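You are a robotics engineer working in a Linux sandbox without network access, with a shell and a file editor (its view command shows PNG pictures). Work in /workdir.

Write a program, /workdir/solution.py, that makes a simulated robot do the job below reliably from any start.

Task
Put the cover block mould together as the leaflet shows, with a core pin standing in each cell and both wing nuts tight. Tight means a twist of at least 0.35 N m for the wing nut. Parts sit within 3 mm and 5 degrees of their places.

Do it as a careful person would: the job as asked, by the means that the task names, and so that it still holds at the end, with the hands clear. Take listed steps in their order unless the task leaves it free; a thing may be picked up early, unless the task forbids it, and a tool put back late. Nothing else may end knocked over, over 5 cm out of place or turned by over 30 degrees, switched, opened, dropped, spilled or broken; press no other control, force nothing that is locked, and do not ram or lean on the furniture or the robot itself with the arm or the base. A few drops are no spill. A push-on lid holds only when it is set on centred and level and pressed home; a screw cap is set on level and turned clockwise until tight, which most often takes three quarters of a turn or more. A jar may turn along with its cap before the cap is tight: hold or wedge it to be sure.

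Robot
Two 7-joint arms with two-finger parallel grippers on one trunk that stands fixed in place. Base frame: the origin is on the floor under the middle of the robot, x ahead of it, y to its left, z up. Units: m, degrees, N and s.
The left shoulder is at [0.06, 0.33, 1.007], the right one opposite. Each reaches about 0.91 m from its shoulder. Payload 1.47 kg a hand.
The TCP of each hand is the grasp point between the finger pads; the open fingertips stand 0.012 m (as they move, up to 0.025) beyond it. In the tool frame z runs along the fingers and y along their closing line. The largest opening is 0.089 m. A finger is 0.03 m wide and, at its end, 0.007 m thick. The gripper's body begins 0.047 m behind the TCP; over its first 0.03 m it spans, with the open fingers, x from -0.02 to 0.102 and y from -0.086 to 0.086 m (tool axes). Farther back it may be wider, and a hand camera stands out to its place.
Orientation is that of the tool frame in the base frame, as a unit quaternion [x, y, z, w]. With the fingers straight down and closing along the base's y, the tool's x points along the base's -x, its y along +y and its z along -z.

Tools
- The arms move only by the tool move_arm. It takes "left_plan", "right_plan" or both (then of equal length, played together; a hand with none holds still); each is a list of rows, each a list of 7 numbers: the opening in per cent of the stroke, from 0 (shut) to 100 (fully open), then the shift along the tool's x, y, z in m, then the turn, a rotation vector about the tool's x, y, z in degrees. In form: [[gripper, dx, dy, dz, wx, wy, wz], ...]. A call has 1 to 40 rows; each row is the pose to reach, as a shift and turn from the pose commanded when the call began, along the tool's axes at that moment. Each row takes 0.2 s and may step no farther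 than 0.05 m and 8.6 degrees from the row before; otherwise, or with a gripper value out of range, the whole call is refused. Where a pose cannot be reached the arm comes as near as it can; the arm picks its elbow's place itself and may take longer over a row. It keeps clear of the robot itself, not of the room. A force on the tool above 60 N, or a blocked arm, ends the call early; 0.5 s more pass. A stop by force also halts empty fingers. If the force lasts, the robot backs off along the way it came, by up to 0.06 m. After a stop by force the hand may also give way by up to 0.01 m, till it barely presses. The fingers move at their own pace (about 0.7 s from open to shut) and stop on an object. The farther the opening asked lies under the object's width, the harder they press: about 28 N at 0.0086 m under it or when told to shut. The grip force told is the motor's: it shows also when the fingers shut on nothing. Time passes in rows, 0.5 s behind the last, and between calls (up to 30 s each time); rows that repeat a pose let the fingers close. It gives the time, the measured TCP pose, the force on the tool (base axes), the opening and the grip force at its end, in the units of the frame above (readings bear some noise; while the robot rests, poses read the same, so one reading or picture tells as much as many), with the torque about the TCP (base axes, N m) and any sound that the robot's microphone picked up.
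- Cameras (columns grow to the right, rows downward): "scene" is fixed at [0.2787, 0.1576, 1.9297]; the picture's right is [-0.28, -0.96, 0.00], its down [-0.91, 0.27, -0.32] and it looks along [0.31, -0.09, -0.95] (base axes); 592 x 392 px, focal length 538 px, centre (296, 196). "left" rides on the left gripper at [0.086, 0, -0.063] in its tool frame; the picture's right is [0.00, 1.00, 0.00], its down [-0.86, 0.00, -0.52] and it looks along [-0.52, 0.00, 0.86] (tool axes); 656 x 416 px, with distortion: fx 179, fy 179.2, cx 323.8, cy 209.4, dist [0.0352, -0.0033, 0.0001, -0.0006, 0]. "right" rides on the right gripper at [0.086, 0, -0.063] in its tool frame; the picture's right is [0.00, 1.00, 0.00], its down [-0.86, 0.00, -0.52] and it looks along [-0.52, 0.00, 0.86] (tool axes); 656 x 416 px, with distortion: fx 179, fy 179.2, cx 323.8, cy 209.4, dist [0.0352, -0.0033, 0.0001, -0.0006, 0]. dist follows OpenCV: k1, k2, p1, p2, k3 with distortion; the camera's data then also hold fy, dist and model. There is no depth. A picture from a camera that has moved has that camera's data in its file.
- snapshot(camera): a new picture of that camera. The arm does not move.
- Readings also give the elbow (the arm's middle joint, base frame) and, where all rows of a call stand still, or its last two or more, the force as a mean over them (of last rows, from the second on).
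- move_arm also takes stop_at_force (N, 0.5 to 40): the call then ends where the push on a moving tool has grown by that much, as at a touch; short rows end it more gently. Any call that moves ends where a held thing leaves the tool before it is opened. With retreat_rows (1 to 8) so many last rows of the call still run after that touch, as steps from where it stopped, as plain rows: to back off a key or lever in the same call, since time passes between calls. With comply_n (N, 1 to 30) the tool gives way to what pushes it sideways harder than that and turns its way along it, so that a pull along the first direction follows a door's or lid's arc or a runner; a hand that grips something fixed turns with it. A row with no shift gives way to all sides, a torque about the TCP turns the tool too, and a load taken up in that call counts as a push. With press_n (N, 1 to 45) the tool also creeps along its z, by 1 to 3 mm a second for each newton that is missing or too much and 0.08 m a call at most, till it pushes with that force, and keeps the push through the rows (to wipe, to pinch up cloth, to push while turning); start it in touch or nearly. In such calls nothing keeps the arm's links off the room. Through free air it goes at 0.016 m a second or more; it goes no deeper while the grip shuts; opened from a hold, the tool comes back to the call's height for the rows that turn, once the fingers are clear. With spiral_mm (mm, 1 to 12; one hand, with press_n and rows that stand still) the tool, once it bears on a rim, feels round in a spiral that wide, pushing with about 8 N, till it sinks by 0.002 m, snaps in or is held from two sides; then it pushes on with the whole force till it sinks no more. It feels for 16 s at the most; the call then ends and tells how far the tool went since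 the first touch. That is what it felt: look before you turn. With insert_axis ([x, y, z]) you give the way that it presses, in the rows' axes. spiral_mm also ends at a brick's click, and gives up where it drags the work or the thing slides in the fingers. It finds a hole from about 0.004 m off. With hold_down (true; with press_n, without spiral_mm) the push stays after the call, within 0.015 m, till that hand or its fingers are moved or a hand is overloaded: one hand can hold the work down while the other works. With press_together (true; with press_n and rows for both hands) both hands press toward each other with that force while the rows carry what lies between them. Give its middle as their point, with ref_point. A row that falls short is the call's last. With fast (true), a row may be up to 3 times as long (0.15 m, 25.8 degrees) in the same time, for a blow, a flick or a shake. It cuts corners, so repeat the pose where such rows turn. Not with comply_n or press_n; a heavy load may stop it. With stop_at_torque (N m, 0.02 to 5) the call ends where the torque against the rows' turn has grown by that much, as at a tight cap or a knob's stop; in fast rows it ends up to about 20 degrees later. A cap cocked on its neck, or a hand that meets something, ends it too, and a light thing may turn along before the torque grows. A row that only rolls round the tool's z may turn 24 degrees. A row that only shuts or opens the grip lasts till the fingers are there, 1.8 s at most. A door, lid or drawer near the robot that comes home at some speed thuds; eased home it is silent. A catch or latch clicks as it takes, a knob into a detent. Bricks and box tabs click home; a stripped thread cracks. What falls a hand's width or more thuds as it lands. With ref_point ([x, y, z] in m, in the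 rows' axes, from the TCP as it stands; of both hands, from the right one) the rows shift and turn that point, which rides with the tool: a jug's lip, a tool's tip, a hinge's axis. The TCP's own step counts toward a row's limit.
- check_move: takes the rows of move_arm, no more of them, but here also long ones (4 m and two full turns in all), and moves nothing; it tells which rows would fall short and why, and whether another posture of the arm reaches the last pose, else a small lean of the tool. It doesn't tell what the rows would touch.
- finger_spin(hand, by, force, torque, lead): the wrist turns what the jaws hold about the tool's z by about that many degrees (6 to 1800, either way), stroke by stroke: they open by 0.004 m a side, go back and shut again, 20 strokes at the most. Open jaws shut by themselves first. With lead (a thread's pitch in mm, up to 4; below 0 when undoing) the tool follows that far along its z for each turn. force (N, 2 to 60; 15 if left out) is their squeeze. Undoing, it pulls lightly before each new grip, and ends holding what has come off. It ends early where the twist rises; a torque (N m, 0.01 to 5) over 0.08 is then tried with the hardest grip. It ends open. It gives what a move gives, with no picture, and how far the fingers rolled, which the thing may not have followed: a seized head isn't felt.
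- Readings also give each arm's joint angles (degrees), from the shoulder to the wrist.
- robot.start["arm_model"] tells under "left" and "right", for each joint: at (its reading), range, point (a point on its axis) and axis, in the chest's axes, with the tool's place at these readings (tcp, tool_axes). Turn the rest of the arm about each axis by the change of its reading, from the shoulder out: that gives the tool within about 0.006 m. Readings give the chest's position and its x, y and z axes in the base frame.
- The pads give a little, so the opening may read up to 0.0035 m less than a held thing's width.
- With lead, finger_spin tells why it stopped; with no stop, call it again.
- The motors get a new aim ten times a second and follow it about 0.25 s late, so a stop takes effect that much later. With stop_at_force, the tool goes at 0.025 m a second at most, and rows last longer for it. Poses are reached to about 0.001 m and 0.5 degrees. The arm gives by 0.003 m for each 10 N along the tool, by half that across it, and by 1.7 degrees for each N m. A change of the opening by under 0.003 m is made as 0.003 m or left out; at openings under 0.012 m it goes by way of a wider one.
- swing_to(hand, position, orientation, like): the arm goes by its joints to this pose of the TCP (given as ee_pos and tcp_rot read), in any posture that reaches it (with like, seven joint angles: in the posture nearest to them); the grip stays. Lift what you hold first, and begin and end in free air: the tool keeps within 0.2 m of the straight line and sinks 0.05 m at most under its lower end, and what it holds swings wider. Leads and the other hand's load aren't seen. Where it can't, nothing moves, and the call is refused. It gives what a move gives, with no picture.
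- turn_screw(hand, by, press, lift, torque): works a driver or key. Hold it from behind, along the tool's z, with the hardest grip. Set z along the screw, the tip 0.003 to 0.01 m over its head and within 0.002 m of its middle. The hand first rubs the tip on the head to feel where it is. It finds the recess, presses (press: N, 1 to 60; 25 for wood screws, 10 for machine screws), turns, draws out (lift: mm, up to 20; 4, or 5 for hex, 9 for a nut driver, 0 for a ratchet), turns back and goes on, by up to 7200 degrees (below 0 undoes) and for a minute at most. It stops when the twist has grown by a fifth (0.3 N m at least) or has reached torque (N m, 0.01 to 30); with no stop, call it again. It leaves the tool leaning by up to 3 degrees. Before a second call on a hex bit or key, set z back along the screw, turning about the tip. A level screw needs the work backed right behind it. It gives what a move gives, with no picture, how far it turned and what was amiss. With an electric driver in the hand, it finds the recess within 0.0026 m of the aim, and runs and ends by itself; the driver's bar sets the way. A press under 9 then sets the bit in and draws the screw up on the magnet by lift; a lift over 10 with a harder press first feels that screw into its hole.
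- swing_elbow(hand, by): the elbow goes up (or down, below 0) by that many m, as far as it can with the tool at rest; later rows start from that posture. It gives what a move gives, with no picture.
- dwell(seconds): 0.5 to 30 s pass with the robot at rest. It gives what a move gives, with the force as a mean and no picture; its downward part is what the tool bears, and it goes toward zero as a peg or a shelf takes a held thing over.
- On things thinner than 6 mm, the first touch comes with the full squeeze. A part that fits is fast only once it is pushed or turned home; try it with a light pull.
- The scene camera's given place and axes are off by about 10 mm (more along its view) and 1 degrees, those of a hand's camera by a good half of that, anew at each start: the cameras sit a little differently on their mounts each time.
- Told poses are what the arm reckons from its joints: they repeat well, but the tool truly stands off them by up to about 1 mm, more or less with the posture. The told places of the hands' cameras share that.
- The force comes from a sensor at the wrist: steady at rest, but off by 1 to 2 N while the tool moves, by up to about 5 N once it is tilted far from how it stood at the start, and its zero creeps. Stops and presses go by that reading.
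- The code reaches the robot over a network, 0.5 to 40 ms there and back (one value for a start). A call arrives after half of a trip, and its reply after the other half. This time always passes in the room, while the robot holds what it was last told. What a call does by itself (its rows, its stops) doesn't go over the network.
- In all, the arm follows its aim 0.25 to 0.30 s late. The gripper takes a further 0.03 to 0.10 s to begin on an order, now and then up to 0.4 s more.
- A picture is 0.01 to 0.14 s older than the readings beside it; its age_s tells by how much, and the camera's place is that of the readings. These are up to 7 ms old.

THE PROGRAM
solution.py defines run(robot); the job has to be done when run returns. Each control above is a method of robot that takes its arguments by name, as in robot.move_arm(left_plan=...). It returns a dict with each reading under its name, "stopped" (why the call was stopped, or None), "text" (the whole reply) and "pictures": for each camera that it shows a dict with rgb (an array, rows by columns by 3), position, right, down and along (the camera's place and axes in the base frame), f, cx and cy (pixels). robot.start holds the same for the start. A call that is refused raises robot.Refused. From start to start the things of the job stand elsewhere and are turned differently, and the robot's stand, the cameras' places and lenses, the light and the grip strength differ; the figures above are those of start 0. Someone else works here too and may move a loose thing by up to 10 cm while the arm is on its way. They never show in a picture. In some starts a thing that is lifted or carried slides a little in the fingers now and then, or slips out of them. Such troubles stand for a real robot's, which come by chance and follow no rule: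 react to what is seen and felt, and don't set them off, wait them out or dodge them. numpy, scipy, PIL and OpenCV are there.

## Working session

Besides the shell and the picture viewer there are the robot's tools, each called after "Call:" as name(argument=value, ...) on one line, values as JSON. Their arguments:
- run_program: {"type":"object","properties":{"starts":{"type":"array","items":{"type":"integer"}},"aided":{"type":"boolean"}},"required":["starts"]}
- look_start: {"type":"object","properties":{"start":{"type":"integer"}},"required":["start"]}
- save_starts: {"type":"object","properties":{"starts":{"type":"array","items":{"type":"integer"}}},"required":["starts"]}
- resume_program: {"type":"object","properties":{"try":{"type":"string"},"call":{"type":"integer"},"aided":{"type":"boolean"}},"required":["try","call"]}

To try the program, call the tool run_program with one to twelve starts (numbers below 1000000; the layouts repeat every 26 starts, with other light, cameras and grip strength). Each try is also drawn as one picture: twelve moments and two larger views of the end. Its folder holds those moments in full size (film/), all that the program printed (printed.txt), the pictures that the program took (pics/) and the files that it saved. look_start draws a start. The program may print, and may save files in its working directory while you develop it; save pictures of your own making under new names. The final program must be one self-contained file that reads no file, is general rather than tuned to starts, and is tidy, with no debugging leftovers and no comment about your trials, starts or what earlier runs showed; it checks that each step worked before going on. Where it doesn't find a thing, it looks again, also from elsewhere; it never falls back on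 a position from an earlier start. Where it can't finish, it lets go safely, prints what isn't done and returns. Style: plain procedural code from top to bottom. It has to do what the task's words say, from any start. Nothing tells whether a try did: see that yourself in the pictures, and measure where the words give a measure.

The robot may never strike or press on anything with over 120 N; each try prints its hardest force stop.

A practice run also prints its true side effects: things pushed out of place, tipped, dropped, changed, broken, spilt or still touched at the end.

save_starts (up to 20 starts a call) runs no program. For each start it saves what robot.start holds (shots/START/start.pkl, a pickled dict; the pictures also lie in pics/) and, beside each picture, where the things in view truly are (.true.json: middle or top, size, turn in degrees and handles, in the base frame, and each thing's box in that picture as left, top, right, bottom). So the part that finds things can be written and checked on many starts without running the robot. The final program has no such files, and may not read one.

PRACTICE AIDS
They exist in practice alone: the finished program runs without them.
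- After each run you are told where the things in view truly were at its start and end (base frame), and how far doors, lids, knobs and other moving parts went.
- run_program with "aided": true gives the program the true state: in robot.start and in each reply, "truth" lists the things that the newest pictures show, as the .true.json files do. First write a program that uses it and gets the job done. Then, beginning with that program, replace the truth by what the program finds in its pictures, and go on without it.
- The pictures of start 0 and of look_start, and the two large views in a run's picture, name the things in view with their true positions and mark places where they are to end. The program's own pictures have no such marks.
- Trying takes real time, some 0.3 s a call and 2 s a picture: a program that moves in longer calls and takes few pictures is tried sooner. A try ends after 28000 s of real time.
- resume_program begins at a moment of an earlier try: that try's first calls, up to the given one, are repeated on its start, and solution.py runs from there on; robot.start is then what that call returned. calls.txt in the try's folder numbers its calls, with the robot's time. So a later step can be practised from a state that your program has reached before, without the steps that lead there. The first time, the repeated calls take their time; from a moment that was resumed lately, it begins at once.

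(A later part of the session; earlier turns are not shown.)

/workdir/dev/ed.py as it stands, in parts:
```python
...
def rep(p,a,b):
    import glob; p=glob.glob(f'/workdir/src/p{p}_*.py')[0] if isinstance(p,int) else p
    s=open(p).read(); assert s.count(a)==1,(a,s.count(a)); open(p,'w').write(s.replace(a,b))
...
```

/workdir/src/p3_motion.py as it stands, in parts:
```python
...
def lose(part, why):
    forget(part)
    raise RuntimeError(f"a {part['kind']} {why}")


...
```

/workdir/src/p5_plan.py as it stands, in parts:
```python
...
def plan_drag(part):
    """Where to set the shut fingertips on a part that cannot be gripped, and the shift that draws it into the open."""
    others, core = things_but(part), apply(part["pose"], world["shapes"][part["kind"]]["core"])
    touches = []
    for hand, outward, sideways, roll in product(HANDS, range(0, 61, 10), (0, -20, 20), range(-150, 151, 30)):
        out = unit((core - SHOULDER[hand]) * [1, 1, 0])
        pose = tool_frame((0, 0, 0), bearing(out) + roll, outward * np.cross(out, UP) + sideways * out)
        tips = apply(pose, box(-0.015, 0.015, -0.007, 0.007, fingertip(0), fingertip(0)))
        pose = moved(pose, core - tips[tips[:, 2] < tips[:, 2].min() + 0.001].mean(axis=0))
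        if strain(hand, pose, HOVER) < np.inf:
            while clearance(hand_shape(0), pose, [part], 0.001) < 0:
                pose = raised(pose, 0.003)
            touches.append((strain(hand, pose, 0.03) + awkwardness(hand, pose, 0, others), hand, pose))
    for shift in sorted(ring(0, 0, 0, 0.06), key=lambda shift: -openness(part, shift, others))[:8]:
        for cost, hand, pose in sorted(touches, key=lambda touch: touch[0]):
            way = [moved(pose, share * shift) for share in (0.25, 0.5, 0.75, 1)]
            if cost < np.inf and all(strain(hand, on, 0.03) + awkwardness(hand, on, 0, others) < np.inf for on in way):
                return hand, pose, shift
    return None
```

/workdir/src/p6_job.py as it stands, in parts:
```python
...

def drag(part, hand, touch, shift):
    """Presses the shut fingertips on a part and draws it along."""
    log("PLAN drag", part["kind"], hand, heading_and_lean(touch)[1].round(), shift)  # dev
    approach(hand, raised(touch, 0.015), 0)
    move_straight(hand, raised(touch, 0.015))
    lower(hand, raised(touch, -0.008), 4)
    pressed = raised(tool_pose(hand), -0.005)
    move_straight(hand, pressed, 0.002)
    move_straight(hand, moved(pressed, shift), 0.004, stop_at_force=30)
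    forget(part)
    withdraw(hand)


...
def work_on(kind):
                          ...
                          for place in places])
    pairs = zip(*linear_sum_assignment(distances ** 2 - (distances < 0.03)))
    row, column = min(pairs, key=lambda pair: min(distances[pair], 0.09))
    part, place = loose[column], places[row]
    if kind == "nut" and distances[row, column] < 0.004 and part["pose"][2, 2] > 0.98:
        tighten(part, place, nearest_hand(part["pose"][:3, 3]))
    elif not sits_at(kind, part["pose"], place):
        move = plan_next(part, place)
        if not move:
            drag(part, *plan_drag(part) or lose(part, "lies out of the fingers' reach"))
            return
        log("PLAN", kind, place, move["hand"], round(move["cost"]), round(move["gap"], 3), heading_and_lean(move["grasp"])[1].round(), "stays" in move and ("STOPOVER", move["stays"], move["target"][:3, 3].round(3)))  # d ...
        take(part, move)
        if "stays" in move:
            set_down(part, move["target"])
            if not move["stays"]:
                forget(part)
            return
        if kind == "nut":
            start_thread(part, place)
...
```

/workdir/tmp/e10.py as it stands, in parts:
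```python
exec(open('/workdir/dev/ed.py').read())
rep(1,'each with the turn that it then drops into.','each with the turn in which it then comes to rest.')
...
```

```bash
cd /workdir && cat src/p2_vision.py
```

```text
# ---------------------------------------------------------------- cameras

def make_view(picture, hand, reply):
    axes = np.column_stack([picture["right"], picture["down"], picture["along"]])
    rgb = picture["rgb"].astype(np.float32)
    opponent = np.array([[0.33, 0.33, 0.33], [0.9, -0.9, 0.0], [0.5, 0.5, -1.0]], np.float32)
    view = {"hand": hand, "size": np.array(rgb.shape[1::-1]),
            "told": frame(picture["position"], Rotation.from_matrix(axes).as_rotvec(degrees=True)),
            "focal": np.array([picture["f"], picture.get("fy", picture["f"])]),
            "centre": np.array([picture["cx"], picture["cy"]]) - 0.5,
            "dist": picture.get("dist", np.zeros(5)),
            "contrast": cv2.GaussianBlur(rgb, (0, 0), 0.6) @ opponent.T,
            "log": np.log(cv2.GaussianBlur(rgb, (0, 0), 0.6) + 6.0), "gripper": []}
    if hand in HANDS:
        view["gripper"] = [apply(tool_pose(hand, reply), solid)
                           for solid in gripper_solids(reply[hand + "_finger_gap"])]
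    return view


def look(hand):
    return make_view(world["robot"].snapshot(camera=hand)["pictures"][hand], hand, world["reply"])


def camera_pose(view):
    return moved(view["told"], world["offset"][view["hand"]]) @ world["mount"][view["hand"]]


def project(view, points):
    """Pixels of points that are given in the camera's frame."""
    flat = points[..., :2] / np.maximum(points[..., 2:], 1e-3)
    x, y = flat[..., 0], flat[..., 1]
    k1, k2, p1, p2 = view["dist"][:4]
    r2 = np.minimum(x * x + y * y, 7.0)
    radial = 1 + k1 * r2 + k2 * r2 * r2 + 2 * np.clip(p1 * y + p2 * x, -0.01, 0.01)
    return np.stack([x * radial + p2 * r2, y * radial + p1 * r2], axis=-1) * view["focal"] + view["centre"]


def pixels_of(view, points):
    return project(view, apply(inverse(camera_pose(view)), points))


def in_picture(view, pixels, border=3):
    return ((pixels >= border) & (pixels <= view["size"] - 1 - border)).all(axis=-1)


def sample(image, pixels):
    count = pixels.size // 2
    rows = np.resize(np.clip(pixels, -9, 9999).astype(np.float32), (count // 256 + 1, 256, 2))
    values = cv2.remap(image, rows, None, cv2.INTER_LINEAR).reshape(-1, *image.shape[2:])
    return values[:count].reshape(pixels.shape[:-1] + image.shape[2:])


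def hidden(points, eye, solids):
    """Which points the convex solids, given by their planes, hide from the eye."""
    result = np.zeros(len(points), bool)
    for planes in solids:
        at_point = points @ planes[:, :3].T + planes[:, 3] + 1e-5
        change = at_point - (planes[:, :3] @ eye + planes[:, 3])
        crossing = at_point / np.where(change == 0, 1e-12, change)
        enter = np.where(change >= 0, crossing, 0).max(axis=1)
        leave = np.where(change < 0, crossing, 1).min(axis=1)
        result |= np.maximum(enter, 0) < np.minimum(leave, 1)
    return result


def silhouette(view, solids):
    """An image that is 1 where convex solids, given by points of the base frame, cover the view."""
    covered, back = np.zeros(view["size"][::-1], np.uint8), inverse(camera_pose(view))
    for solid in solids:
        points = apply(back, solid)
        if points[:, 2].max() > 0.01:
            outline = cv2.convexHull(np.int32(np.clip(project(view, points[points[:, 2] > 0]), -9999, 9999).round()))
            cv2.polylines(cv2.fillConvexPoly(covered, outline, 1), [outline], True, 1, 3)
    return covered


def unobstructed(view, points, things):
    """Which points of the base frame the view shows past the gripper and the given things."""
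    eye = camera_pose(view)[:3, 3]
    pixels = pixels_of(view, points)
    clear = in_picture(view, pixels) & (sample(silhouette(view, view["gripper"]), pixels) == 0)
    rays = unit(points - eye)
    for thing in things:
        shape, back = world["shapes"][thing["kind"]], inverse(thing["pose"])
        near = clear & (np.linalg.norm(np.cross(rays, middle_of(thing) - eye), axis=1) < shape["radius"])
        clear[near] = ~hidden(apply(back, points[near]), apply(back, eye), shape["planes"])
    return clear


def middle_of(thing):
    return apply(thing["pose"], world["shapes"][thing["kind"]]["middle"])


def bench_top(height=0.0):
    return {"kind": "bench", "pose": raised(world["bench"], height)}


def things_but(*excluded):
    return [thing for thing in world["things"]
            if thing["pose"] is not None and not any(thing is other for other in excluded)]


# ---------------------------------------------------------------- fitting outlines

def match_edges(view, shape, in_camera, others, reach):
    """Looks up to reach pixels across each visible edge of the shape for an edge in the picture."""
    points, along, first, second = shape["edges"].transpose(1, 0, 2)
    eye = inverse(in_camera)[:3, 3]
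    sight = unit(eye - points)
    facing = np.sort([(first * sight).sum(axis=1), (second * sight).sum(axis=1)], axis=0)
    bend = (first * second).sum(axis=1)
    outline = (facing[0] <= 0) & (facing[1] > 0)
    keep = outline | ((facing[0] > 0.25) & ((bend < 0.5) | (bend > 0.99999)))
    keep[keep] = ~hidden(points[keep], eye, shape["planes"])
    keep[keep] = unobstructed(view, apply(camera_pose(view) @ in_camera, points[keep]), others)
    if keep.sum() < 4:
        return None
    points = points[keep]
    pixels = project(view, apply(in_camera, points))
    tangent = unit(project(view, apply(in_camera, points + 1e-4 * along[keep])) - pixels)
    normal = tangent[:, ::-1] * [1, -1]
    steps = np.arange(-reach - 1.5, reach + 1.6, 0.5)
    across = pixels[:, None] + steps[:, None] * normal[:, None]
    profile = np.mean([sample(view["contrast"], across + k * tangent[:, None]) for k in (-1, 0, 1)], axis=0)
    slope = np.linalg.norm(profile[:, 3:] - profile[:, :-3], axis=2)
    inside = in_picture(view, across, 1)
    slope *= inside[:, 3:] & inside[:, :-3]
    before, here, after = slope[:, :-2], slope[:, 1:-1], slope[:, 2:]
    offsets = steps[1:-4] + 0.75
    merit = np.sqrt(here) * np.exp(-0.7 * (offsets / reach) ** 2) * ((here >= before) & (here > after))
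    best = np.arange(len(points)), merit.argmax(axis=1)
    curve = np.minimum(before[best] - 2 * here[best] + after[best], -1e-6)
    offset = offsets[best[1]] + np.clip(0.25 * (before[best] - after[best]) / curve, -0.25, 0.25)
    strength = here[best] * (merit[best] > 0)
    return {"view": view, "points": points, "normal": normal, "target": pixels + offset[:, None] * normal,
            "weight": strength ** 2 / (strength ** 2 + 6.0 ** 2), "outline": outline[keep]}


def fit_edges(kind, views, place, spread, others, reaches):
    """Adjusts parameters until the shape's edges lie on those of the pictures.

    place(parameters, view) is the shape's pose in that camera, and spread is how far each
    parameter is expected to lie from zero. Also returns the share of the outline that was found.
    """
    spread = np.asarray(spread, float)
    x = np.zeros(len(spread))
    for reach in reaches:
        matches = [match_edges(view, world["shapes"][kind], place(x * spread, view), others, reach)
                   for view in views]
        matches = [match for match in matches if match]
        if not matches:
            return x * spread, 0.0
        strength = np.concatenate([match["weight"] for match in matches])
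        error = edge_errors(matches, place, x * spread)
        slopes = np.column_stack([(edge_errors(matches, place, (x + 0.01 * step) * spread) - error) / 0.01
                                  for step in np.eye(len(x))])
        change = np.zeros(len(x))
        for tolerance in np.array([1.0, 0.6, 0.4, 0.25, 0.25, 0.25]) * reach:
            weight = strength / (1 + ((error + slopes @ change) / tolerance) ** 2) / reach
            weighted = slopes.T * weight
            change = np.linalg.solve(weighted @ slopes + np.eye(len(x)), -weighted @ error - x)
        x += change
    outline = np.concatenate([match["outline"] for match in matches])
    found = (np.abs(error + slopes @ change) < 0.9) & (strength > 0.4)
    return x * spread, (found & outline).sum() / max(outline.sum(), 12)


def edge_errors(matches, place, parameters):
    return np.concatenate([((project(m["view"], apply(place(parameters, m["view"]), m["points"])) - m["target"])
                            * m["normal"]).sum(axis=1) for m in matches])


def fit_pose(kind, pose, views, others, shift, turn, growth=0.0, reaches=(5, 3, 2, 2), axes=np.eye(3)):
    """Refines a pose, given its doubt along (m) and about (degrees) the axes, and in size."""
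    middle = frame(world["shapes"][kind]["middle"])
    centred, back = pose @ middle, inverse(middle)

    def adjusted(x):
        return moved(centred, axes @ x[:3], axes @ x[3:6]) @ back @ enlarged(x[6])

    x, support = fit_edges(kind, views, lambda x, view: inverse(camera_pose(view)) @ adjusted(x),
                           [*shift, *turn, growth], others, reaches)
    return adjusted(x), support


def calibrate(kind, views, reaches):
    """Fits the plate's pose and size, how the hand cameras sit on their mounts, and how far the arms disagree."""
    plate = world["plate"]

    def remount(x, hand):
        return frame(*x[8:].reshape(2, 2, 3)[HANDS.index(hand)])

    def place(x, view):
        camera = moved(camera_pose(view), MIRROR[view["hand"]] * x[5:8]) @ remount(x, view["hand"])
        return inverse(camera) @ moved(plate["pose"], x[:3], x[3] * UP) @ enlarged(x[4])

    spread = [0.02, 0.02, 0.02, 4.0, 0.06] + 3 * [0.0007] + 2 * [0.005, 0.005, 0.005, 0.6, 0.6, 0.6]
    x, support = fit_edges(kind, views, place, spread, things_but(plate), reaches)
    for hand in HANDS:
        world["mount"][hand] = world["mount"][hand] @ remount(x, hand)
        world["offset"][hand] = world["offset"][hand] + MIRROR[hand] * x[5:8]
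    world["scale"] *= 1 + x[4]
    build_shapes()
    set_plate(moved(plate["pose"], x[:3], x[3] * UP))
    return support


def forget_calibration():
    """Starts from the robot's own figures. Until the plate is seen, the wall is taken to be near."""
    cameras = HANDS + ("scene",)
    world.update(scale=1.0, mount=dict.fromkeys(cameras, np.eye(4)), offset=dict.fromkeys(cameras, np.zeros(3)),
                 green=0.35, bench=frame((0.65, 0.2, 0.74), (0, 0, -90)))
    world["plate"]["pose"] = None
    build_shapes()


def set_plate(pose):
    world["plate"]["pose"] = pose
    world["bench"] = raised(pose, -mm(PLATE_THICKNESS))


# ---------------------------------------------------------------- searching by colour

def grid(extent, cell, height=0.0):
    x, y = (cell * np.arange(-round(half / cell), round(half / cell) + 1) for half in extent)
    return np.stack(np.broadcast_arrays(x, y[:, None], height), axis=-1)


def ramp(values, low, high):
    return np.clip((values - low) / (high - low), 0, 1)


def against_wood(view):
    """The logarithms of red, green and blue, each relative to the bench's wood."""
    if "wood" not in view:
        points = apply(world["bench"], grid(0.9 * BENCH, 0.015, 0.001)).reshape(-1, 3)
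        points = points[unobstructed(view, points, things_but())]
        points = points[np.argsort(np.linalg.norm(points - view["told"][:3, 3], axis=1))[:1200]]
        colours = sample(view["log"], pixels_of(view, points)) if len(points) > 30 else view["log"][100]
        warm = np.argsort(colours[:, 0] - colours[:, 2])[len(colours) // 3:]
        view["wood"] = np.median(colours[warm], axis=0)
    return (view["log"] - view["wood"]).transpose(2, 0, 1)


def greenness(view):
    r, g, b = against_wood(view)
    return (g - r + 0.3 * (g - b)) * ramp(g - b, -0.44, -0.32)


def colour_classes(view):
    r, g, b = against_wood(view)
    light = (r + g + b) / 3
    green = ramp(greenness(view) / world["green"], 0.5, 0.8)
    blue = ramp(b - r, 0.6, 0.9) * ramp(b - g, 0.25, 0.4)
    red = ramp(r - g, 0.35, 0.55)
    brass = ramp(g - b + 0.5 * (r - g), 0.2, 0.45) * ramp(r - g, -0.1, 0.0) * (1 - red)
    plain = (1 - green) * (1 - blue)
    grey = plain * ramp(b - r, 0.08, 0.26) * ramp(light, -1.1, -0.6)
    dark = plain * ramp(b - r, -0.15, 0.1) * ramp(-light, 0.4, 0.8)
    return {"slab": green, "block": blue, "pin": red, "nut": brass, "side": grey, "cube": grey,
            "divider": dark, "divider pair": dark, "leaflet": grey, "leaflet foot": grey * ramp(light, -0.6, 0.2)}


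def likeness(view, kind):
    """How much each pixel has the colour of the kind."""
    if "classes" not in view:
        view["classes"] = colour_classes(view)
    return view["classes"][kind]


def unexplained(view, kind, others):
    """The kind's colour in a view, dimmed where it may belong to a thing that is known already."""
    image = likeness(view, kind)
    alike = [apply(thing["pose"], world["shapes"][thing["kind"]]["points"])
             for thing in others if thing["kind"] == "leaflet" or view["classes"].get(thing["kind"]) is image]
    return image * np.float32(1 - 0.75 * silhouette(view, alike))


def plate_green(view):
    pixels = pixels_of(view, apply(world["plate"]["pose"], grid((0.1, 0.04), 0.005)))
    return np.percentile(sample(greenness(view), pixels), 60)


def plate_outline(view):
    """The view with nothing in it but the filled outline of the largest patch that is as green as the plate."""
    green = cv2.GaussianBlur(greenness(view), (0, 0), 1.0) > 0.6 * plate_green(view)
    mask = cv2.morphologyEx(np.uint8(green), cv2.MORPH_OPEN, np.ones((3, 3)))
    patches = cv2.findContours(mask, cv2.RETR_EXTERNAL, cv2.CHAIN_APPROX_SIMPLE)[0]
    filled = np.zeros_like(view["contrast"])
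    if patches:
        cv2.fillConvexPoly(filled, cv2.convexHull(max(patches, key=cv2.contourArea)), (100, 0, 0))
    return dict(view, contrast=cv2.GaussianBlur(filled, (0, 0), 1.0))


def colour_only(view, kind):
    """The view with nothing in it but the kind's colour, and without print or other fine detail."""
    image = cv2.morphologyEx(likeness(view, kind), cv2.MORPH_CLOSE, np.ones((5, 5)))
    return dict(view, contrast=cv2.merge([60 * cv2.GaussianBlur(image, (0, 0), 1.0)] * 3))


def likeness_at(views, images, points, others):
    """What the views that show the points say of their colour; near and steep views count most."""
    flat = points.reshape(-1, 3)
    total, weights = np.zeros(len(flat)), np.full(len(flat), 0.05)
    for view, image in zip(views, images):
        seen = np.linalg.norm(flat - view["told"][:3, 3], axis=1) < 0.004 * view["focal"][0]
        seen[seen] = unobstructed(view, flat[seen], others)
        rays = flat[seen] - view["told"][:3, 3]
        weight = view["focal"][0] / 179 * np.abs(rays[:, 2]) / np.linalg.norm(rays, axis=1) ** 3
        total[seen] += weight * sample(image, pixels_of(view, flat[seen]))
        weights[seen] += weight
    return np.float32(total / weights).reshape(points.shape[:-1])


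def search(kind, views, centre, extent, rests, others, cell=0.003, sweep=180):
    """Yields (score, pose), best first, of where the shape is full of its colour and has none round it.

    The rests are the ways in which it may stand on the centre's frame; headings up to sweep are tried.
    """
    shape = world["shapes"][kind]
    images = [unexplained(view, kind, others) for view in views]
    screens = [thing for thing in others if thing["kind"] == "leaflet"]
    places = grid(extent, cell)
    best, choice, poses = np.zeros(places.shape[:2]), np.zeros(places.shape[:2], int), []
    for rest in rests:
        corners = apply(rest, shape["corners"])
        radius = np.linalg.norm(corners[:, :2], axis=1).max()
        heights = corners[:, 2].min() + np.ptp(corners[:, 2]) * np.array([0.3, 0.8, 0.97])
        layers = [likeness_at(views, images, apply(centre, places + z * UP), screens) for z in heights]
        window = np.array([grid([radius + 4 * cell] * 2, cell, z) for z in heights])
        for heading in np.arange(-sweep, sweep, np.clip(round(140 * cell / radius), 4, 15)):
            pose = frame(turn=heading * UP) @ rest
            outside = distance_to(shape, apply(inverse(pose), window)) / cell
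            inner, outer = ramp(-outside, -0.3, 0.1), (outside > 0.5) & (outside < 4)
            kernels = np.float32(inner / inner.sum() - outer / outer.sum())
            score = sum(cv2.filter2D(layer, -1, kernel, borderType=cv2.BORDER_REPLICATE)
                        for layer, kernel in zip(layers, kernels))
            choice[score > best] = len(poses)
            best = np.maximum(best, score)
            poses.append(pose)
    peaks = np.argwhere((best == cv2.dilate(best, np.ones((7, 7)))) & (best > 0.08))
    for row, column in sorted(peaks, key=lambda peak: -best[tuple(peak)])[:15]:
        yield best[row, column], centre @ frame(places[row, column]) @ poses[choice[row, column]]


def colour_volume(kind, views, cells, others):
    """How well the views that show a cell of space agree that it has the kind's colour."""
    colours = np.array([sample(unexplained(view, kind, others), pixels_of(view, cells)) for view in views])
    likely = colours.sum(axis=0) > 0.3 * len(views)
    seen = np.array([unobstructed(view, cells[likely], others) for view in views])
    volume = np.zeros(likely.shape, np.float32)
    volume[likely] = ((seen * colours[:, likely]).sum(axis=0) / np.maximum(seen.sum(axis=0), 2.5)) ** 2
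    return gaussian_filter(np.pad(volume[2:-2, 2:-2, 2:-2], 2), 0.6)


def search_tumbled(kind, views, centre, others, count=600, cell=0.003):
    """Poses in any turn round a point, best first, in which the shape is full of its colour and has none round it."""
    shape, random = world["shapes"][kind], np.random.default_rng(0)
    corner = np.append(centre[:2] - 0.21, world["bench"][2, 3] - 1.5 * cell)
    cells = corner + cell * np.moveaxis(np.indices((140, 140, 45)), 0, -1)
    volume = colour_volume(kind, views, cells, others)
    probes = shape["middle"] + random.uniform(-1, 1, (2000, 3)) * (shape["half"] + 0.01)
    outside = distance_to({"planes": shape["planes"][kind == "pin":]}, probes)
    inner, outer = probes[outside < 0][:80], probes[(outside > 0.003) & (outside < 0.01)][:80]
    probes = np.vstack([inner, outer]) - shape["core"]

    chance = gaussian_filter(volume, 2).ravel().astype(float) ** 2 + 1e-12
    places = random.choice(cells.reshape(-1, 3), count, p=chance / chance.sum())
    turns, scores = Rotation.from_quat(random.normal(size=(count, 4))).as_matrix(), np.full(count, -1.0)
    for stride in np.geomspace(1, 0.08, 150):
        new_places = places + random.normal(0, 0.012 * stride, (count, 3))
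        new_turns = Rotation.from_rotvec(random.normal(0, 0.4 * stride * (kind != "pin"), (count, 3))).as_matrix() @ turns
        index = np.rint((probes @ new_turns.transpose(0, 2, 1) + new_places[:, None] - corner) / cell).astype(int)
        colours = volume.ravel()[np.ravel_multi_index(index.transpose(2, 0, 1), volume.shape, mode="clip")]
        new_scores = colours[:, :len(inner)].mean(axis=1) - 0.7 * colours[:, len(inner):].mean(axis=1)
        better = new_scores > scores
        places[better], turns[better], scores[better] = new_places[better], new_turns[better], new_scores[better]
    return [frame(places[k], turn_of(turns[k])) @ frame(-shape["core"]) for k in np.argsort(-scores) if scores[k] > 0.1]


def grooves_seen(pose, views, others):
    """How plainly a side's grooves and bores show dark where this pose has them."""
    hollows = [(28, 11, z) for z in range(8, 36, 4)] + 2 * [(28, 9, 40), (56, -5, 40)]
    hollows = np.vstack([hollows, np.multiply(hollows, [-1, 1, 1])])
    points = mm([hollows, hollows + [10, 0, 0], hollows - [10, 0, 0]])
    total = 0.0
    for view in views:
        sight = apply(inverse(pose), view["told"][:3, 3]) - points[0]
        facing = np.where(hollows[:, 2] == 40, sight[:, 2], sight[:, 1]) / np.linalg.norm(sight, axis=1) ** 2
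        hollow, *flanks = sample(view["log"], pixels_of(view, apply(pose, points))).mean(axis=-1)
        darker = np.clip(np.minimum(*flanks) - hollow, -0.1, 0.4) - 0.1
        total += (darker * np.maximum(facing - 0.7, 0))[unobstructed(view, apply(pose, points[0]), others)].sum()
    return total


def flipped(pose, axis):
    """A side's pose after a half turn about one of its own axes."""
    middle = world["shapes"]["side"]["middle"]
    return pose @ frame(middle, 180 * np.eye(3)[axis]) @ frame(-middle)


def grooved_way_round(pose, views, others):
    """Of the poses that give a side this outline, the one that has the grooves where they are seen."""
    options = [option for option in [pose] + [flipped(pose, axis) for axis in range(3)] if option[2, 2] > -0.5]
    return max(options, key=lambda option: grooves_seen(option, views, others))


def clearance(shape, pose, things, enough=0.03):
    """The least distance between a shape and the things, up to what is enough."""
    least = enough
    for thing in things:
        other = world["shapes"].get(thing["kind"]) or hand_shape(round(1000 * STROKE))
        relative = inverse(thing["pose"]) @ pose
        for a, b, between in ((shape, other, relative), (other, shape, inverse(relative))):
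            if np.linalg.norm(apply(between, a["middle"]) - b["middle"]) < a["radius"] + b["radius"] + enough:
                points = apply(between, a["points"])
                points = points[(np.abs(points - b["middle"]) < b["half"] + max(least, 0)).all(axis=1)]
                least = distance_to(b, points).min(initial=least)
    return least


def overlaps(shape, pose, things):
    """Whether much of the shape lies within one of the things."""
    points = apply(pose, shape["inner"])
    return any(np.mean(distance_to(world["shapes"][thing["kind"]], apply(inverse(thing["pose"]), points)) < 0) > 0.2
               for thing in things)


def over_bench(pose):
    return (np.abs((inverse(world["bench"]) @ pose)[:2, 3]) < BENCH).all()


def best_views(views, point, count=8):
    showing = [view for view in views if unobstructed(view, point[None], [])[0]]
    return sorted(showing, key=lambda view: np.linalg.norm(view["told"][:3, 3] - point))[:count]


def detect(kind, views, centre, extent, rests, others):
    """The things of a kind that both colour and outline show, the most convincing first."""
    shape, found, things = world["shapes"][kind], [], []
    for score, rough in search(kind, views, centre, extent, rests, others):
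        if score < 0.15 or overlaps(shape, rough, others):
            continue
        near = best_views(views, apply(rough, shape["middle"]))
        for shift in [np.zeros(3), *ring(0, 0, 0, 0.008, 4), *ring(0, 0, 0, 0.016, 6 * (score > 0.25))]:
            pose, support = fit_pose(kind, moved(rough, shift), near, others, (0.004, 0.004, 0.0003), (0, 0, 6))
            if support > LEAST_OUTLINE.get(kind, 0.48) and score * support > 0.13 and over_bench(pose):
                found.append((score * support ** 2, pose))
            if support > 0.6:
                break
    for _, pose in sorted(found, key=lambda entry: -entry[0]):
        if clearance(shape, pose, things) > -0.001 and not overlaps(shape, pose, things + others):
            things.append({"kind": kind, "pose": grooved_way_round(pose, views, others) if kind == "side" else pose})
    return things


def sheet_seen(pose, views):
    """The share of the leaflet's upper edges that the views show; a side before it looks too much like its foot."""
    return fit_pose("leaflet sheet", pose, views, [bench_top(0.01)], (0, 0, 0), (0, 0, 0), reaches=[2])[1]


def fit_leaflet(pose, views, growth):
    for pictures, reaches in (([colour_only(view, "leaflet") for view in views], (14, 10, 6)), (views, (6, 4, 2))):
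        pose = fit_pose("leaflet", pose, pictures, [], (0.02, 0.01, 0), (0, 0, 3), growth, reaches)[0]
    return pose


def detect_leaflet(views):
    found = []
    feet = search("leaflet foot", views, world["bench"] @ frame((0, 0.2, 0)), (0.35, 0.13), [np.eye(4)], [], 0.005, 32)
    for (score, foot), behind in product(feet, (84, 135)):
        pose = fit_leaflet(foot @ frame(mm((0, behind, 0))), views, 0.05)
        found.append((score * sheet_seen(pose, views) ** 2, {"kind": "leaflet", "pose": pose}))
    return [thing for quality, thing in sorted(found, key=lambda entry: -entry[0])[:1] if quality > 0.02]


def follow_leaflet(leaflet, views):
    """Takes note if a falling part has pushed the leaflet's stand back."""
    pushed = [fit_leaflet(leaflet["pose"] @ frame((0, back, 0)), views, 0) for back in (0, 0.025, 0.05, 0.075)]
    pose = max(pushed, key=lambda pose: sheet_seen(pose, views))
    log("   leaflet", sheet_seen(leaflet["pose"], views), sheet_seen(pose, views), pose)  # dev
    if sheet_seen(pose, views) > sheet_seen(leaflet["pose"], views) + 0.2:
        leaflet["pose"] = pose


def colour_share(kind, pose, views, others):
    """How much of what the views show of a pose has the kind's colour."""
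    points = apply(pose, world["shapes"][kind]["inner"])
    colours = np.concatenate([sample(likeness(view, kind), pixels_of(view, points))[unobstructed(view, points, others)]
                              for view in views])
    return colours.sum() / max(len(colours), 1)


def detect_tumbled(kind, guesses, views, others):
    """The poses in any turn to which the outline leads from the guesses, if the part can lie there."""
    shape = world["shapes"][kind]
    ground = [dict(thing, kind="slab") if thing is world["plate"] else thing for thing in others] + [bench_top()]
    tried, found = [], []
    for guess in guesses:
        corners = apply(guess, shape["corners"][::3])
        if len(tried) < 100 and all(distance_to(shape, apply(back, corners)).max() > 0.004 for back in tried):
            if clearance(shape, guess, ground, 0) > -0.006:
                tried.append(inverse(guess))
                found.append(fit_pose(kind, guess, views, others, [0.004] * 3, [10] * 3, reaches=(7, 4, 2)))
    poses = [fit_pose(kind, rough, views, others, [0.004] * 3, [10] * 3, reaches=(8, 5, 3, 2, 2))[0]
             for rough, _ in sorted(found, key=lambda entry: -entry[1])[:15]]
    return [pose for pose in poses
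            if clearance(shape, pose, ground) > -0.003 and clearance(shape, pose, ground + [world["plate"]]) < 0.003]


def conviction(kind, pose, views, others):
    """How well outline and colour bear out a pose, from 0 to 1."""
    support = fit_pose(kind, pose, views, others, (0, 0, 0), (0, 0, 0), reaches=[2])[1]
    return support * np.sqrt(min(2 * colour_share(kind, pose, views, others), 1))


def recognise(part, guesses, views, shift, turn, axes=np.eye(3)):
    """The part's pose near one of the guesses, of which the first is the likeliest; None if the views show none."""
    kind, others = part["kind"], things_but(part)
    best, most = None, 0.0
    for number, guess in enumerate(guesses):
        pose, support = fit_pose(kind, guess, views, others, shift, turn, reaches=(8, 5, 3, 2, 2), axes=axes)
        colour = colour_share(kind, pose, views, others)
        merit = support - (0.35 if colour > 0.3 else 0.65) - 0.15 * (number > 0)
        if number == 0 or merit > most: log("   recognise", kind, number, support, colour, pose)  # dev
        if merit > most:
            best, most = pose, merit
        if most > 0.5:
            break
    return best
```

```bash
cd /workdir && cat src/p4_survey.py; cat dev/hook.py; cat dev/off.py; cat dev/tb.py; cat dev/exp.py; cat dev/lg.sh; cat dev/ed.py
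```

```text
# ---------------------------------------------------------------- finding the things

def look_at(hand, target, roll, height, outward=0, sideways=0):
    """A list with a view of the target, from higher up if need be; empty if the hand cannot get there.

    Roll and sideways lean are given for the left hand and mirrored for the right one.
    """
    park(other_hand(hand))
    if world["opening"][hand] < STROKE:
        set_opening(hand, STROKE)
    for extra in (0, 0.05, 0.1, 0.15):
        pose = viewpoint(hand, target, MIRROR[hand] * roll, height + extra, outward, MIRROR[hand] * sideways)
        if within_reach(hand, pose) and not elbow_excess(hand, pose) and room_on_way(hand, [pose], 0.03) >= 0.03:
            try:
                travel(hand, pose)
            except (RuntimeError, world["robot"].Refused):
                continue
            return [look(hand)]
    return []


def look_over_bench(hand, turn=0):
    """Views of the half of the bench on the hand's side."""
    spots = ((0.14, 0.10, 120), (0.10, -0.18, 100), (0.38, -0.15, 80), (0.28, 0, 140), (0.38, 0.12, 100))
    return [view for x, y, roll in spots
            for view in look_at(hand, apply(world["plate"]["pose"], (-MIRROR[hand] * x, y, 0)), roll - turn, 0.22)]


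def look_closely(pose, rolls=(130, 20, -100)):
    """Views of a spot on the bench from several sides."""
    target = np.append(pose[:2, 3], world["plate"]["pose"][2, 3])
    return [view for roll in rolls for view in look_at(nearest_hand(target), target, roll, 0.16)]


def find_plate(views):
    """Places the plate roughly, from views that are not calibrated yet."""
    forget_calibration()
    levels = [frame((0, 0, z)) for z in (-0.005, 0.015, 0.035)]
    for score, pose in islice(search("slab", views, world["bench"], BENCH + 0.15, levels, [], cell=0.008), 1):
        if score > 0.25:
            set_plate(pose if pose[1, 0] < 0 else moved(pose, turn=180 * UP))
    return world["plate"]["pose"] is not None


def survey():
    """Calibrates the hand cameras on the plate, and returns their views of the whole bench."""
    start = world["robot"].start
    first_views = [make_view(picture, name, start) for name, picture in start["pictures"].items()]
    angles = ((-135, 0.20, 0, 0), (-90, 0.14, 25, 0), (-35, 0.14, 5, -20),
              (20, 0.15, 20, 0), (80, 0.12, 0, 0), (135, 0.16, 10, 15))
    find_plate(first_views)
    for attempt in range(3):
        for hand in HANDS:
            park(hand)
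        first_views.append(look("scene"))
        if not find_plate(first_views):
            for hand in HANDS:
                first_views += look_at(hand, SHOULDER[hand] * [0, 0.4, 0] + [0.6, 0, 0.75], 130 - 60 * attempt, 0.3)
            continue
        plate_views, bench_views = [], []
        for hand in HANDS:
            plate_views += [view for angle in angles for view in look_at(hand, world["plate"]["pose"][:3, 3], *angle)]
            bench_views += look_over_bench(hand)
        calibrate("slab", [plate_outline(view) for view in plate_views], (40, 30, 20, 12, 8, 5, 3))
        calibrate("plate", plate_views, (5, 4, 3, 3, 3, 2, 2, 2, 1.5))
        support = calibrate("plate", plate_views + bench_views, (2, 2, 1.5))
        log("calibrated", support, world["scale"], world["plate"]["pose"])  # dev
        if support > 0.7 - 0.08 * attempt:
            world["green"] = np.median([plate_green(view) for view in plate_views])
            return plate_views + bench_views
        first_views += plate_views
    raise RuntimeError("the base plate was not found")


def parts_of(kind):
    return [thing for thing in world["things"] if thing["kind"] == kind]


def level_on_bench(position, heading):
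    return frame([*position[:2], world["bench"][2, 3]], heading * UP)


def resting(kind, turn):
    """The pose of a part that is turned like this and touches the ground under the origin."""
    shape, pose = world["shapes"][kind], frame(turn=turn)
    return moved(pose, -np.append(apply(pose, shape["middle"])[:2], apply(pose, shape["corners"])[:, 2].min()))


def rests_of(kind):
    """The ways in which a part may rest on the bench: as it was laid out, then fallen over."""
    racked = [frame(mm((0, 0, RACK_FLOOR)))] if kind in ("divider", "pin") else []
    standing = [] if kind == "pin" else [np.eye(4)]
    return racked + standing + [resting(kind, turn) for turn in FALLEN[kind]]


def place_pose(place):
    return world["plate"]["pose"] @ frame(mm(place[:3]), place[3] * UP)


def open_places(kind):
    return [place for place in PLACES[kind] if place not in [part["place"] for part in parts_of(kind)]]


def leanings(pose):
    """A pin's pose in its hole, upright and then tipped in every direction."""
    return [pose] + [moved(pose, turn=turn) for tilt in (8, 4) for turn in ring(0, 0, 0, tilt, tilt + 2)]


def seen_at(part, place, views):
    """The part's pose if the views show it in or over a place of the mould, else None."""
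    kind, home = part["kind"], place_pose(place)
    if kind == "pin":
        return recognise(part, leanings(home), views, (0.001, 0.001, 0.002), (2, 2, 0))
    guesses = [moved(home, mm(height) * UP, heading * UP) for height in range(0, round(ENTRY[kind]) + 1, 6)
               for heading in (range(0, 180, 20) if kind == "nut" else [0])]
    seen = recognise(part, guesses, views, (0.002, 0.002, 0.003), (2, 2, 4))
    return grooved_way_round(seen, views, things_but(part)) if kind == "side" and seen is not None else seen


def sits_at(kind, pose, place):
    """Whether a pose is within the leaflet's tolerance of a place, at its middle and at its top."""
    off, points = inverse(place_pose(place)) @ pose, world["shapes"][kind]["middle"] * [[1], [2]]
    if np.linalg.norm(off[:3, 3]) < 0.03: log("   sits", ((apply(off, points) - points)[0] * 1000).round(1), turn_of(off).round(1))  # dev
    return np.linalg.norm(apply(off, points) - points, axis=1).max() < 0.003 and np.linalg.norm(turn_of(off)) < 4.5


def take_stock(kind, views):
    """Gives the parts of a kind the poses in which the views show them laid out."""
    for part, found in zip(parts_of(kind), detect(kind, views, world["bench"], 0.92 * BENCH, rests_of(kind)[:1], things_but())):
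        part["pose"] = found["pose"]
        log("   found", kind, part["pose"])  # dev


def find_dividers(views):
    for pair in detect("divider pair", views, world["bench"], 0.92 * BENCH, [np.eye(4)], things_but())[:1]:
        world["things"].append({"kind": "divider rack", "pose": pair["pose"]})
        for divider, x in zip(parts_of("divider"), (-RACK_SLOT_X, RACK_SLOT_X)):
            divider["pose"] = pair["pose"] @ frame(mm((x, 0, RACK_FLOOR)))
            log("   found", "divider", divider["pose"])  # dev


def add_pin_rack():
    feet = np.array([pin["pose"][:3, 3] for pin in parts_of("pin") if pin["pose"] is not None])
    if len(feet) == len(PLACES["pin"]):
        row = np.linalg.svd(feet - feet.mean(axis=0))[2][0]
        world["things"].append({"kind": "pin rack", "pose": level_on_bench(feet.mean(axis=0), bearing(row))})


def find_things(views):
    world["things"] += detect_leaflet(views)
    world["things"] += [{"kind": kind, "pose": None, "last seen": None, "place": None}
                        for kind, places in PLACES.items() for _ in places]
    for kind in ("block", "side", "nut", "pin"):
        take_stock(kind, views)
    add_pin_rack()
    find_dividers(views)
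    world["things"] += detect("cube", views, world["bench"], 0.92 * BENCH, [np.eye(4)], things_but())[:3]


def locate(part, views, centre):
    """The pose of a lost part round a point: in a place of the mould, on the bench, or tumbled; or None."""
    for leaflet in parts_of("leaflet"):
        follow_leaflet(leaflet, views)
    kind, others = part["kind"], things_but()
    on_bench = [thing["pose"] for thing in detect(kind, views, level_on_bench(centre, 0), (0.24, 0.24), rests_of(kind), others)]
    fitted = [seen_at(part, place, views) for place in open_places(kind)]
    tumbled = detect_tumbled(kind, on_bench + search_tumbled(kind, views, centre, others), views, others)
    best, most = None, 0.5
    for poses, doubt in ((fitted, 0), (on_bench, 0), (tumbled, 0.06)):
        for pose in poses:
            merit = 0 if pose is None else conviction(kind, pose, views, others) - doubt
            if merit > most:
                best, most = pose, merit
                log("   found", kind, "fitted" if poses is fitted else "bench" if poses is on_bench else "tumbled", merit, pose)  # dev
    if kind == "side" and best is not None:
        best = grooved_way_round(best, views, others)
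        if best[2, 2] < 0.5 and part["last seen"] is not None and best[:3, 0] @ part["last seen"][:3, 0] < 0:
            best = flipped(best, 1)
    return best


def hints_at(part):
    """Yields where to look for a lost part: where it was last seen, then at what is most like it on the bench."""
    kind = part["kind"]
    if part["last seen"] is not None:
        yield part["last seen"]
    for turn in (0, 200):
        views = [view for hand in HANDS for view in look_over_bench(hand, turn)]
        arguments = kind, views, world["bench"], 0.97 * BENCH, rests_of(kind), things_but()
        yield from [thing["pose"] for thing in detect(*arguments)[:2]]
        yield from [pose for _, pose in islice(search(*arguments), 3)]


def find_again(part):
    for number, hint in enumerate(hints_at(part)):
        views = look_closely(hint, np.array([145, 60, -25, -110]) - 17 * (number % 3))
        part["pose"] = locate(part, views, hint[:3, 3]) if views else None
        if part["pose"] is not None:
            return
    raise RuntimeError(f"a {part['kind']} was not found")

# ================= DEV HOOK
import pickle as _pk, builtins as _b, time as _t, traceback as _tb
_SH=[]
def log(*a):
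    a=[f"<{x[0,3]:.4f} {x[1,3]:.4f} {x[2,3]:.4f} y{bearing(x[:3,0]):.1f} t{angle_between(x[:3,2],UP):.1f}>" if isinstance(x,np.ndarray) and x.shape==(4,4) else round(float(x),3) if isinstance(x,(float,np.floating)) else x for x in a]
    with open('log.txt','a') as f: f.write(' '.join(str(np.round(x,4)) if isinstance(x,(np.ndarray,float)) else str(x) for x in a)+'\n')
def print(*a):
    log('PRINT',*a); _b.print(*a)
class _Spy:
    def __init__(s,r): s.r=r; s.start=r.start; s.Refused=r.Refused; s.last=r.start; s.n=0
    def __getattr__(s,name):
        def f(**kw):
            import sys
            fr=sys._getframe(1); st=[]
            while fr and fr.f_code.co_name!='run': st.append(fr.f_code.co_name); fr=fr.f_back
            tag='/'.join(x for x in st[::-1] if x not in('call','follow','look','move_straight','<listcomp>','fit_all','swing','look_at','attempt','assemble'))
            try: r=getattr(s.r,name)(**kw)
            except Exception as e:
                log('REFUSED',tag,name,e); raise
            s.n+=1
            if name=='snapshot':
                c=kw['camera']; v=dict(r['pictures'][c]); v.update(tag=tag,hand=c,truth=r.get('truth'),n=s.n,reply={k:x for k,x in s.last.items() if k.startswith(('left','right'))})
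                v['world']=_pk.dumps({k:x for k,x in world.items() if k in('scale','green','mount','offset','things','table','held')},2) if not any('views' in t for t in world.get('things',[])) else None
                v['png']=cv2.imencode('.png',v.pop('rgb'))[1].tobytes(); _SH.append(v)
                log(f'#{s.n} snap {len(_SH)-1} {c} {tag}')
            elif 'time_s' in r:
                h=kw.get('hand') or ('left' if 'left_plan' in kw else 'right'); e=''
                if name=='move_arm':
                    rows=kw[h+'_plan']; want=world['aim'][h]@frame(rows[-1][1:4],rows[-1][4:]); got=tool_pose(h,r)
                    e=f"n{len(rows)} g{rows[-1][0]*.887:.0f} err{np.round((got-want)[:3,3]*1000,1)} {np.linalg.norm(turn_of(got@inverse(want))):.1f}d sr{stretch_and_roll(h,got)[0]:.3f},{stretch_and_roll(h,got)[1]:.0f}"
                if name=='swing_to':
                    got=tool_pose(h,r); want=frame(kw['position'],Rotation.from_quat(kw['orientation']).as_rotvec(degrees=True))
                    e=f"SW err{np.round((got-want)[:3,3]*1000,1)} {np.linalg.norm(turn_of(got@inverse(want))):.1f}d sr{stretch_and_roll(h,got)[0]:.3f},{stretch_and_roll(h,got)[1]:.0f} dj{np.abs(np.subtract(kw['like'],r[h+'_joint angles'])).max():.0f}"
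                ex=[l for l in r['text'].split('\n') if l.strip() and not l.startswith(('left','right','chest','time_s','stopped','truth'))]
                if ex: e+=' TEXT '+' | '.join(ex)[:400]
                o={k:x for k,x in kw.items() if not k.endswith('plan') and k not in('hand','position','orientation','like')}
                log(f"#{s.n} t{r['time_s']:.0f} {tag} {h[0]} {r[h+'_ee_pos']} {e} {o or ''} F{r[h+'_force']} M{r[h+'_moment']} gap{r[h+'_finger_gap']*1000:.1f}/{r[h+'_gripper_force']} j{np.round(r[h+'_joint angles']).astype(int).tolist()}"+(f" STOP {r['stopped'][11:100]}" if r['stopped'] else ''))
                s.last=r
            r=dict(r); r.pop('truth',None)
            return r
        return f
_run=run
def run(robot):
    t=_t.process_time()
    try: _run(_Spy(robot))
    except Exception:
        log(_tb.format_exc()); raise
    finally:
        log('cpu',_t.process_time()-t); _pk.dump(_SH,open('shots.pkl','wb'))
import sys,glob,pickle,time; sys.path.insert(0,'/workdir/dev')
from load import *
for f in sorted(glob.glob('/workdir/src/p*.py')): exec(compile(open(f).read(),f,'exec'))
np.set_printoptions(suppress=True,linewidth=200,precision=4)
def reset():
    world.clear(); world.update(mount={h:np.eye(4) for h in HANDS+("scene",)},offset={h:np.zeros(3) for h in HANDS+("scene",)},things=[],scale=1.0,opening={h:STROKE for h in HANDS}); build_shapes()
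def views_of(V):
    out=[]
    for v in V:
        w=make_view(v,v['hand'],v['reply']); w['rgb']=v['rgb']; w['truth']=v.get('truth'); w['tag']=v['tag']; out.append(w)
    return out
NAMES={'mould side':'side','divider plate':'divider','end block':'block','core pin':'pin','wing nut':'nut','leaflet':'leaflet','concrete cover block':'cube'}
def truth_things(V):
    T=list({(t['name'],tuple(t['centre'])):t for v in V for t in v['truth']}.values())
    return [dict(kind=NAMES[t['name']],pose=frame(t['centre'][:2]+[t['foot_top_z'][0]],(0,0,t['yaw'])),size=t['size']) for t in T if t['name'] in NAMES]
def overlay(view,things,k=2,grip=True):
    im=cv2.resize(view['rgb'][:,:,::-1],None,fx=k,fy=k,interpolation=cv2.INTER_CUBIC)
    for t in things:
        if t['pose'] is None: continue
        sh=world['shapes'][t['kind']]; P=apply(t['pose'],sh['edges'][:,0]); eye=camera_pose(view)[:3,3]
        ok=~hidden(sh['edges'][:,0],apply(inverse(t['pose']),eye),sh['planes'])
        for x,y in (pixels_of(view,P[ok])+.5)*k-.5:
            if 0<=x<im.shape[1]-1 and 0<=y<im.shape[0]-1: im[int(round(y)),int(round(x))]=(0,255,255)
    if grip and view['gripper']:
        for s in gripper_solids(view.get('gap',STROKE)):
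            cv2.polylines(im,[cv2.convexHull(np.clip(pixels_of(view,apply(view['tool'],s))*k,-3000,3000).astype(np.int32))],True,(255,0,255))
    return im[::-1,::-1].copy() if view['hand']!='scene' else im
def log(*a):
    if VERB: print(*[f"<{x[0,3]:.4f} {x[1,3]:.4f} {x[2,3]:.4f} y{bearing(x[:3,0]):.1f} t{angle_between(x[:3,2],UP):.1f}>" if isinstance(x,np.ndarray) and x.shape==(4,4) else round(float(x),3) if isinstance(x,(float,np.floating)) else x for x in a])
VERB=True
def restore(V,i):
    reset(); world.update(pickle.loads(V[i]['world'])); build_shapes()
    world['plate']=world['things'][0]; set_plate(world['plate']['pose']); world['reply']=dict(V[i]['reply'],stopped=None); world['robot']=Fake(); world['aim']={h:tool_pose(h) for h in HANDS}
    if 'green' not in world: world['green']=np.median([plate_green(v) for v in views_of([v for v in V if v['tag'].endswith('survey') and v['hand']!='scene'])] or [.35])
class Fake:
    class Refused(Exception): pass
    def put(s,h,p,gap=None):
        r=dict(world['reply']); r[h+'_ee_pos']=p[:3,3].tolist(); r[h+'_tcp_rot']=Rotation.from_matrix(p[:3,:3]).as_quat().tolist()
        if gap is not None: r[h+'_finger_gap']=gap
        return r
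    def swing_to(s,hand,position,orientation,like):
        p=frame(position,Rotation.from_quat(orientation).as_rotvec(degrees=True)); log('  swing',hand,p,np.round(stretch_and_roll(hand,p),3)); return s.put(hand,p)
    def move_arm(s,**kw):
        h='left' if 'left_plan' in kw else 'right'; row=kw[h+'_plan'][-1]
        return s.put(h,tool_pose(h)@frame(row[1:4],row[4:]),row[0]*STROKE/100 if row[0] else s.width)
# tb.py run:firstidx:kind[:forget] ...  general detection on three close views
exec(open('/workdir/dev/off.py').read())
C={}; ims=[]
for a in sys.argv[1:]:
    run,i,kind,*f=a.split(':'); i=int(i)
    if run not in C: C[run]=load(run)
    V=C[run]; restore(V,i); W=views_of([v for v in V[i:i+(3 if run<'026' else 4)] if v['tag']==V[i]['tag']])
    if f: forget(parts_of(kind)[int(f[0])])
    part=[p for p in parts_of(kind) if p['pose'] is None][0]; t=time.time(); c=part['last seen'][:3,3]
    part['pose']=locate(part,W,c)
    T=[t for w in W for t in w['truth'] if NAMES.get(t['name'])==kind]
    m=middle_of(part) if part['pose'] is not None else c
    T=min(T,key=lambda t:np.linalg.norm(t['centre']-m))
    print(a,f'{time.time()-t:.0f}s','truth',T['centre'],T['yaw'],T['tilt'],'err',((m-T['centre'])*1000).round())
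    for w in W[:3]:
        k=3 if kind!='side' else 1.2; im=overlay(w,[part],k,False); q=(w['size']-1-pixels_of(w,np.array(T['centre'])))*k
        ims.append(np.uint8(255*(cv2.getRectSubPix(im,(300,240),tuple(map(float,q)))/255.)**.7))
    ims+=[ims[-1]*0]*(3-len(W))
montage(ims,6,'/workdir/tmp/a.png')
# exp.py run snapidx expfile : builds solution.py that restores the world of that snapshot and runs experiment()
import sys,glob,pickle; sys.path.insert(0,'/workdir/dev')
from load import *
V=load(sys.argv[1]); v=V[int(sys.argv[2])]
src=''.join(open(f).read() for f in sorted(glob.glob('/workdir/src/p*.py')))
src+='\n'+open(sys.argv[3]).read()+f'''
def run(robot):
    import pickle
    world.update(green=.35,offset=dict.fromkeys(HANDS+("scene",),np.zeros(3))); world.update(pickle.loads({v['world']!r})); build_shapes()
    world['plate']=world['things'][0]; set_plate(world['plate']['pose'])
    world.update(robot=robot,reply=robot.start)
    world.update(opening={{h:0 if world['held'] and world['held']['hand']==h else robot.start[h+'_finger_gap'] for h in HANDS}},aim={{h:tool_pose(h) for h in HANDS}})
    experiment()
'''+open('/workdir/dev/hook.py').read()
open('/workdir/solution.py','w').write(src); print('resume at call',v['n'],v['tag'])
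#!/bin/bash
# lg.sh run [width] : non-call lines, one line per PLAN
grep -E "^[^#]|TEXT|snap.*(take|aim|set_down|work_on$|closely)" /workdir/runs/$1/log.txt | grep -v "^   found" | sed -E 's/^#[0-9]+ snap ([0-9]+) .*/[\1]/; s/recognise [a-z]+ /r /; s/<[^>]*>//; s/np.float64|array//g; s/in hand change/ih/; s/ +/ /g; s/\[ /[/g; s/\. ?\]/]/g; s/^#([0-9]+) .*TEXT(.{60}).*/#\1\2/; s/(\.[0-9]{2})[0-9] /\1 /g; s/0\./\./g' | tr '\n' ' ' | sed 's/PLAN/\nPLAN/g; s/PRINT/\n  PRINT/g; s/  */ /g' | cut -c1-${2:-420}; echo
def sub(p,a,b,new):
    import glob; p=glob.glob(f'/workdir/src/p{p}_*.py')[0]
    s=open(p).read(); i=s.index(a); j=s.index(b,i+1) if b else len(s)
    open(p,'w').write(s[:i]+new+s[j:])
def rep(p,a,b):
    import glob; p=glob.glob(f'/workdir/src/p{p}_*.py')[0] if isinstance(p,int) else p
    s=open(p).read(); assert s.count(a)==1,(a,s.count(a)); open(p,'w').write(s.replace(a,b))
def fn(name,new):
    "replace (or with new='' delete) a top-level function"
    import glob,re
    for p in glob.glob('/workdir/src/p*.py'):
        s=open(p).read(); m=re.search(r'^def '+name+r'\(.*?(?=\n\n\n|\Z)',s,re.S|re.M)
        if m:
            tail=s[m.end():]
            if not new.strip(): open(p,'w').write((s[:m.start()]+tail.lstrip('\n')).rstrip('\n')+'\n'); return
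            open(p,'w').write(s[:m.start()]+new.strip('\n')+(tail or '\n')); return
    raise KeyError(name)
```

```bash
cd /workdir && cat > tmp/e11.py <<'EOF'
exec(open('/workdir/dev/ed.py').read())
rep(6,'''        if not move:
            drag(part, *plan_drag(part) or lose(part, "lies out of the fingers' reach"))
            return
''','''        if not move:
            drag(part)
            return
''')
rep(6,'''def drag(part, hand, touch, shift):
    """Presses the shut fingertips on a part and draws it along."""
''','''def drag(part):
    """Presses the shut fingertips on a part that cannot be gripped, and draws it into the open."""
    hand, touch, shift = plan_drag(part)
''')
rep(5,'''                return hand, pose, shift
    return None''','''                return hand, pose, shift
    return lose(part, "lies out of the fingers' reach")''')
rep(5,'''    """Where to set the shut fingertips on a part that cannot be gripped, and the shift that draws it into the open."""''','''    """The hand, where it sets its shut fingertips on the part, and the shift that draws the part into the open."""''')
EOF
python3 tmp/e11.py; ls runs | tail -20; for r in 025_start16 025_start6 025_start17; do echo $r; grep -E "snap|PRINT" runs/$r/log.txt | tail -12 | cut -c1-150; done
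```

```text
017_start11
017_start12
017_start13
017_start6
017_start7
017_start8
017_start9
021_start10
022_start10
023_start10
024_start14
024_start6
025_start13
025_start15
025_start16
025_start17
025_start18
025_start19
025_start20
025_start6
025_start16
#224 snap 57 right work_on/find_again/look_near/look_closely
PRINT Setback: a block lies where it cannot be gripped
#228 snap 58 right work_on/find_again/look_near/look_closely
#231 snap 59 right work_on/find_again/look_near/look_closely
#234 snap 60 right work_on/find_again/look_near/look_closely
PRINT Setback: a block lies where it cannot be gripped
#238 snap 61 right work_on/find_again/look_near/look_closely
#241 snap 62 right work_on/find_again/look_near/look_closely
#244 snap 63 right work_on/find_again/look_near/look_closely
PRINT Setback: a block lies where it cannot be gripped
PRINT Setback: the blocks could not all be fitted
PRINT Not fitted: 2 x block, 2 x nut, 3 x pin
025_start6
#744 snap 220 left work_on/find_again/look_near/look_closely
#747 snap 221 left work_on/find_again/look_near/look_closely
#755 snap 222 right work_on/find_again/look_near/look_closely
#758 snap 223 right work_on/find_again/look_near/look_closely
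#761 snap 224 right work_on/find_again/look_near/look_closely
PRINT Setback: a side lies where it cannot be gripped
#765 snap 225 right work_on/find_again/look_near/look_closely
#768 snap 226 right work_on/find_again/look_near/look_closely
#771 snap 227 right work_on/find_again/look_near/look_closely
PRINT Setback: a side lies where it cannot be gripped
PRINT Setback: the sides could not all be fitted
PRINT Not fitted: 2 x side, 2 x divider, 2 x block, 2 x nut, 3 x pin
025_start17
#306 snap 66 left work_on/find_again/look_near/look_closely
PRINT Setback: a nut lies where it cannot be gripped
#310 snap 67 left work_on/find_again/look_near/look_closely
#313 snap 68 left work_on/find_again/look_near/look_closely
#316 snap 69 left work_on/find_again/look_near/look_closely
PRINT Setback: a nut lies where it cannot be gripped
#320 snap 70 left work_on/find_again/look_near/look_closely
#323 snap 71 left work_on/find_again/look_near/look_closely
#326 snap 72 left work_on/find_again/look_near/look_closely
PRINT Setback: a nut lies where it cannot be gripped
PRINT Setback: the nuts could not all be fitted
PRINT Not fitted: 2 x nut, 3 x pin
```

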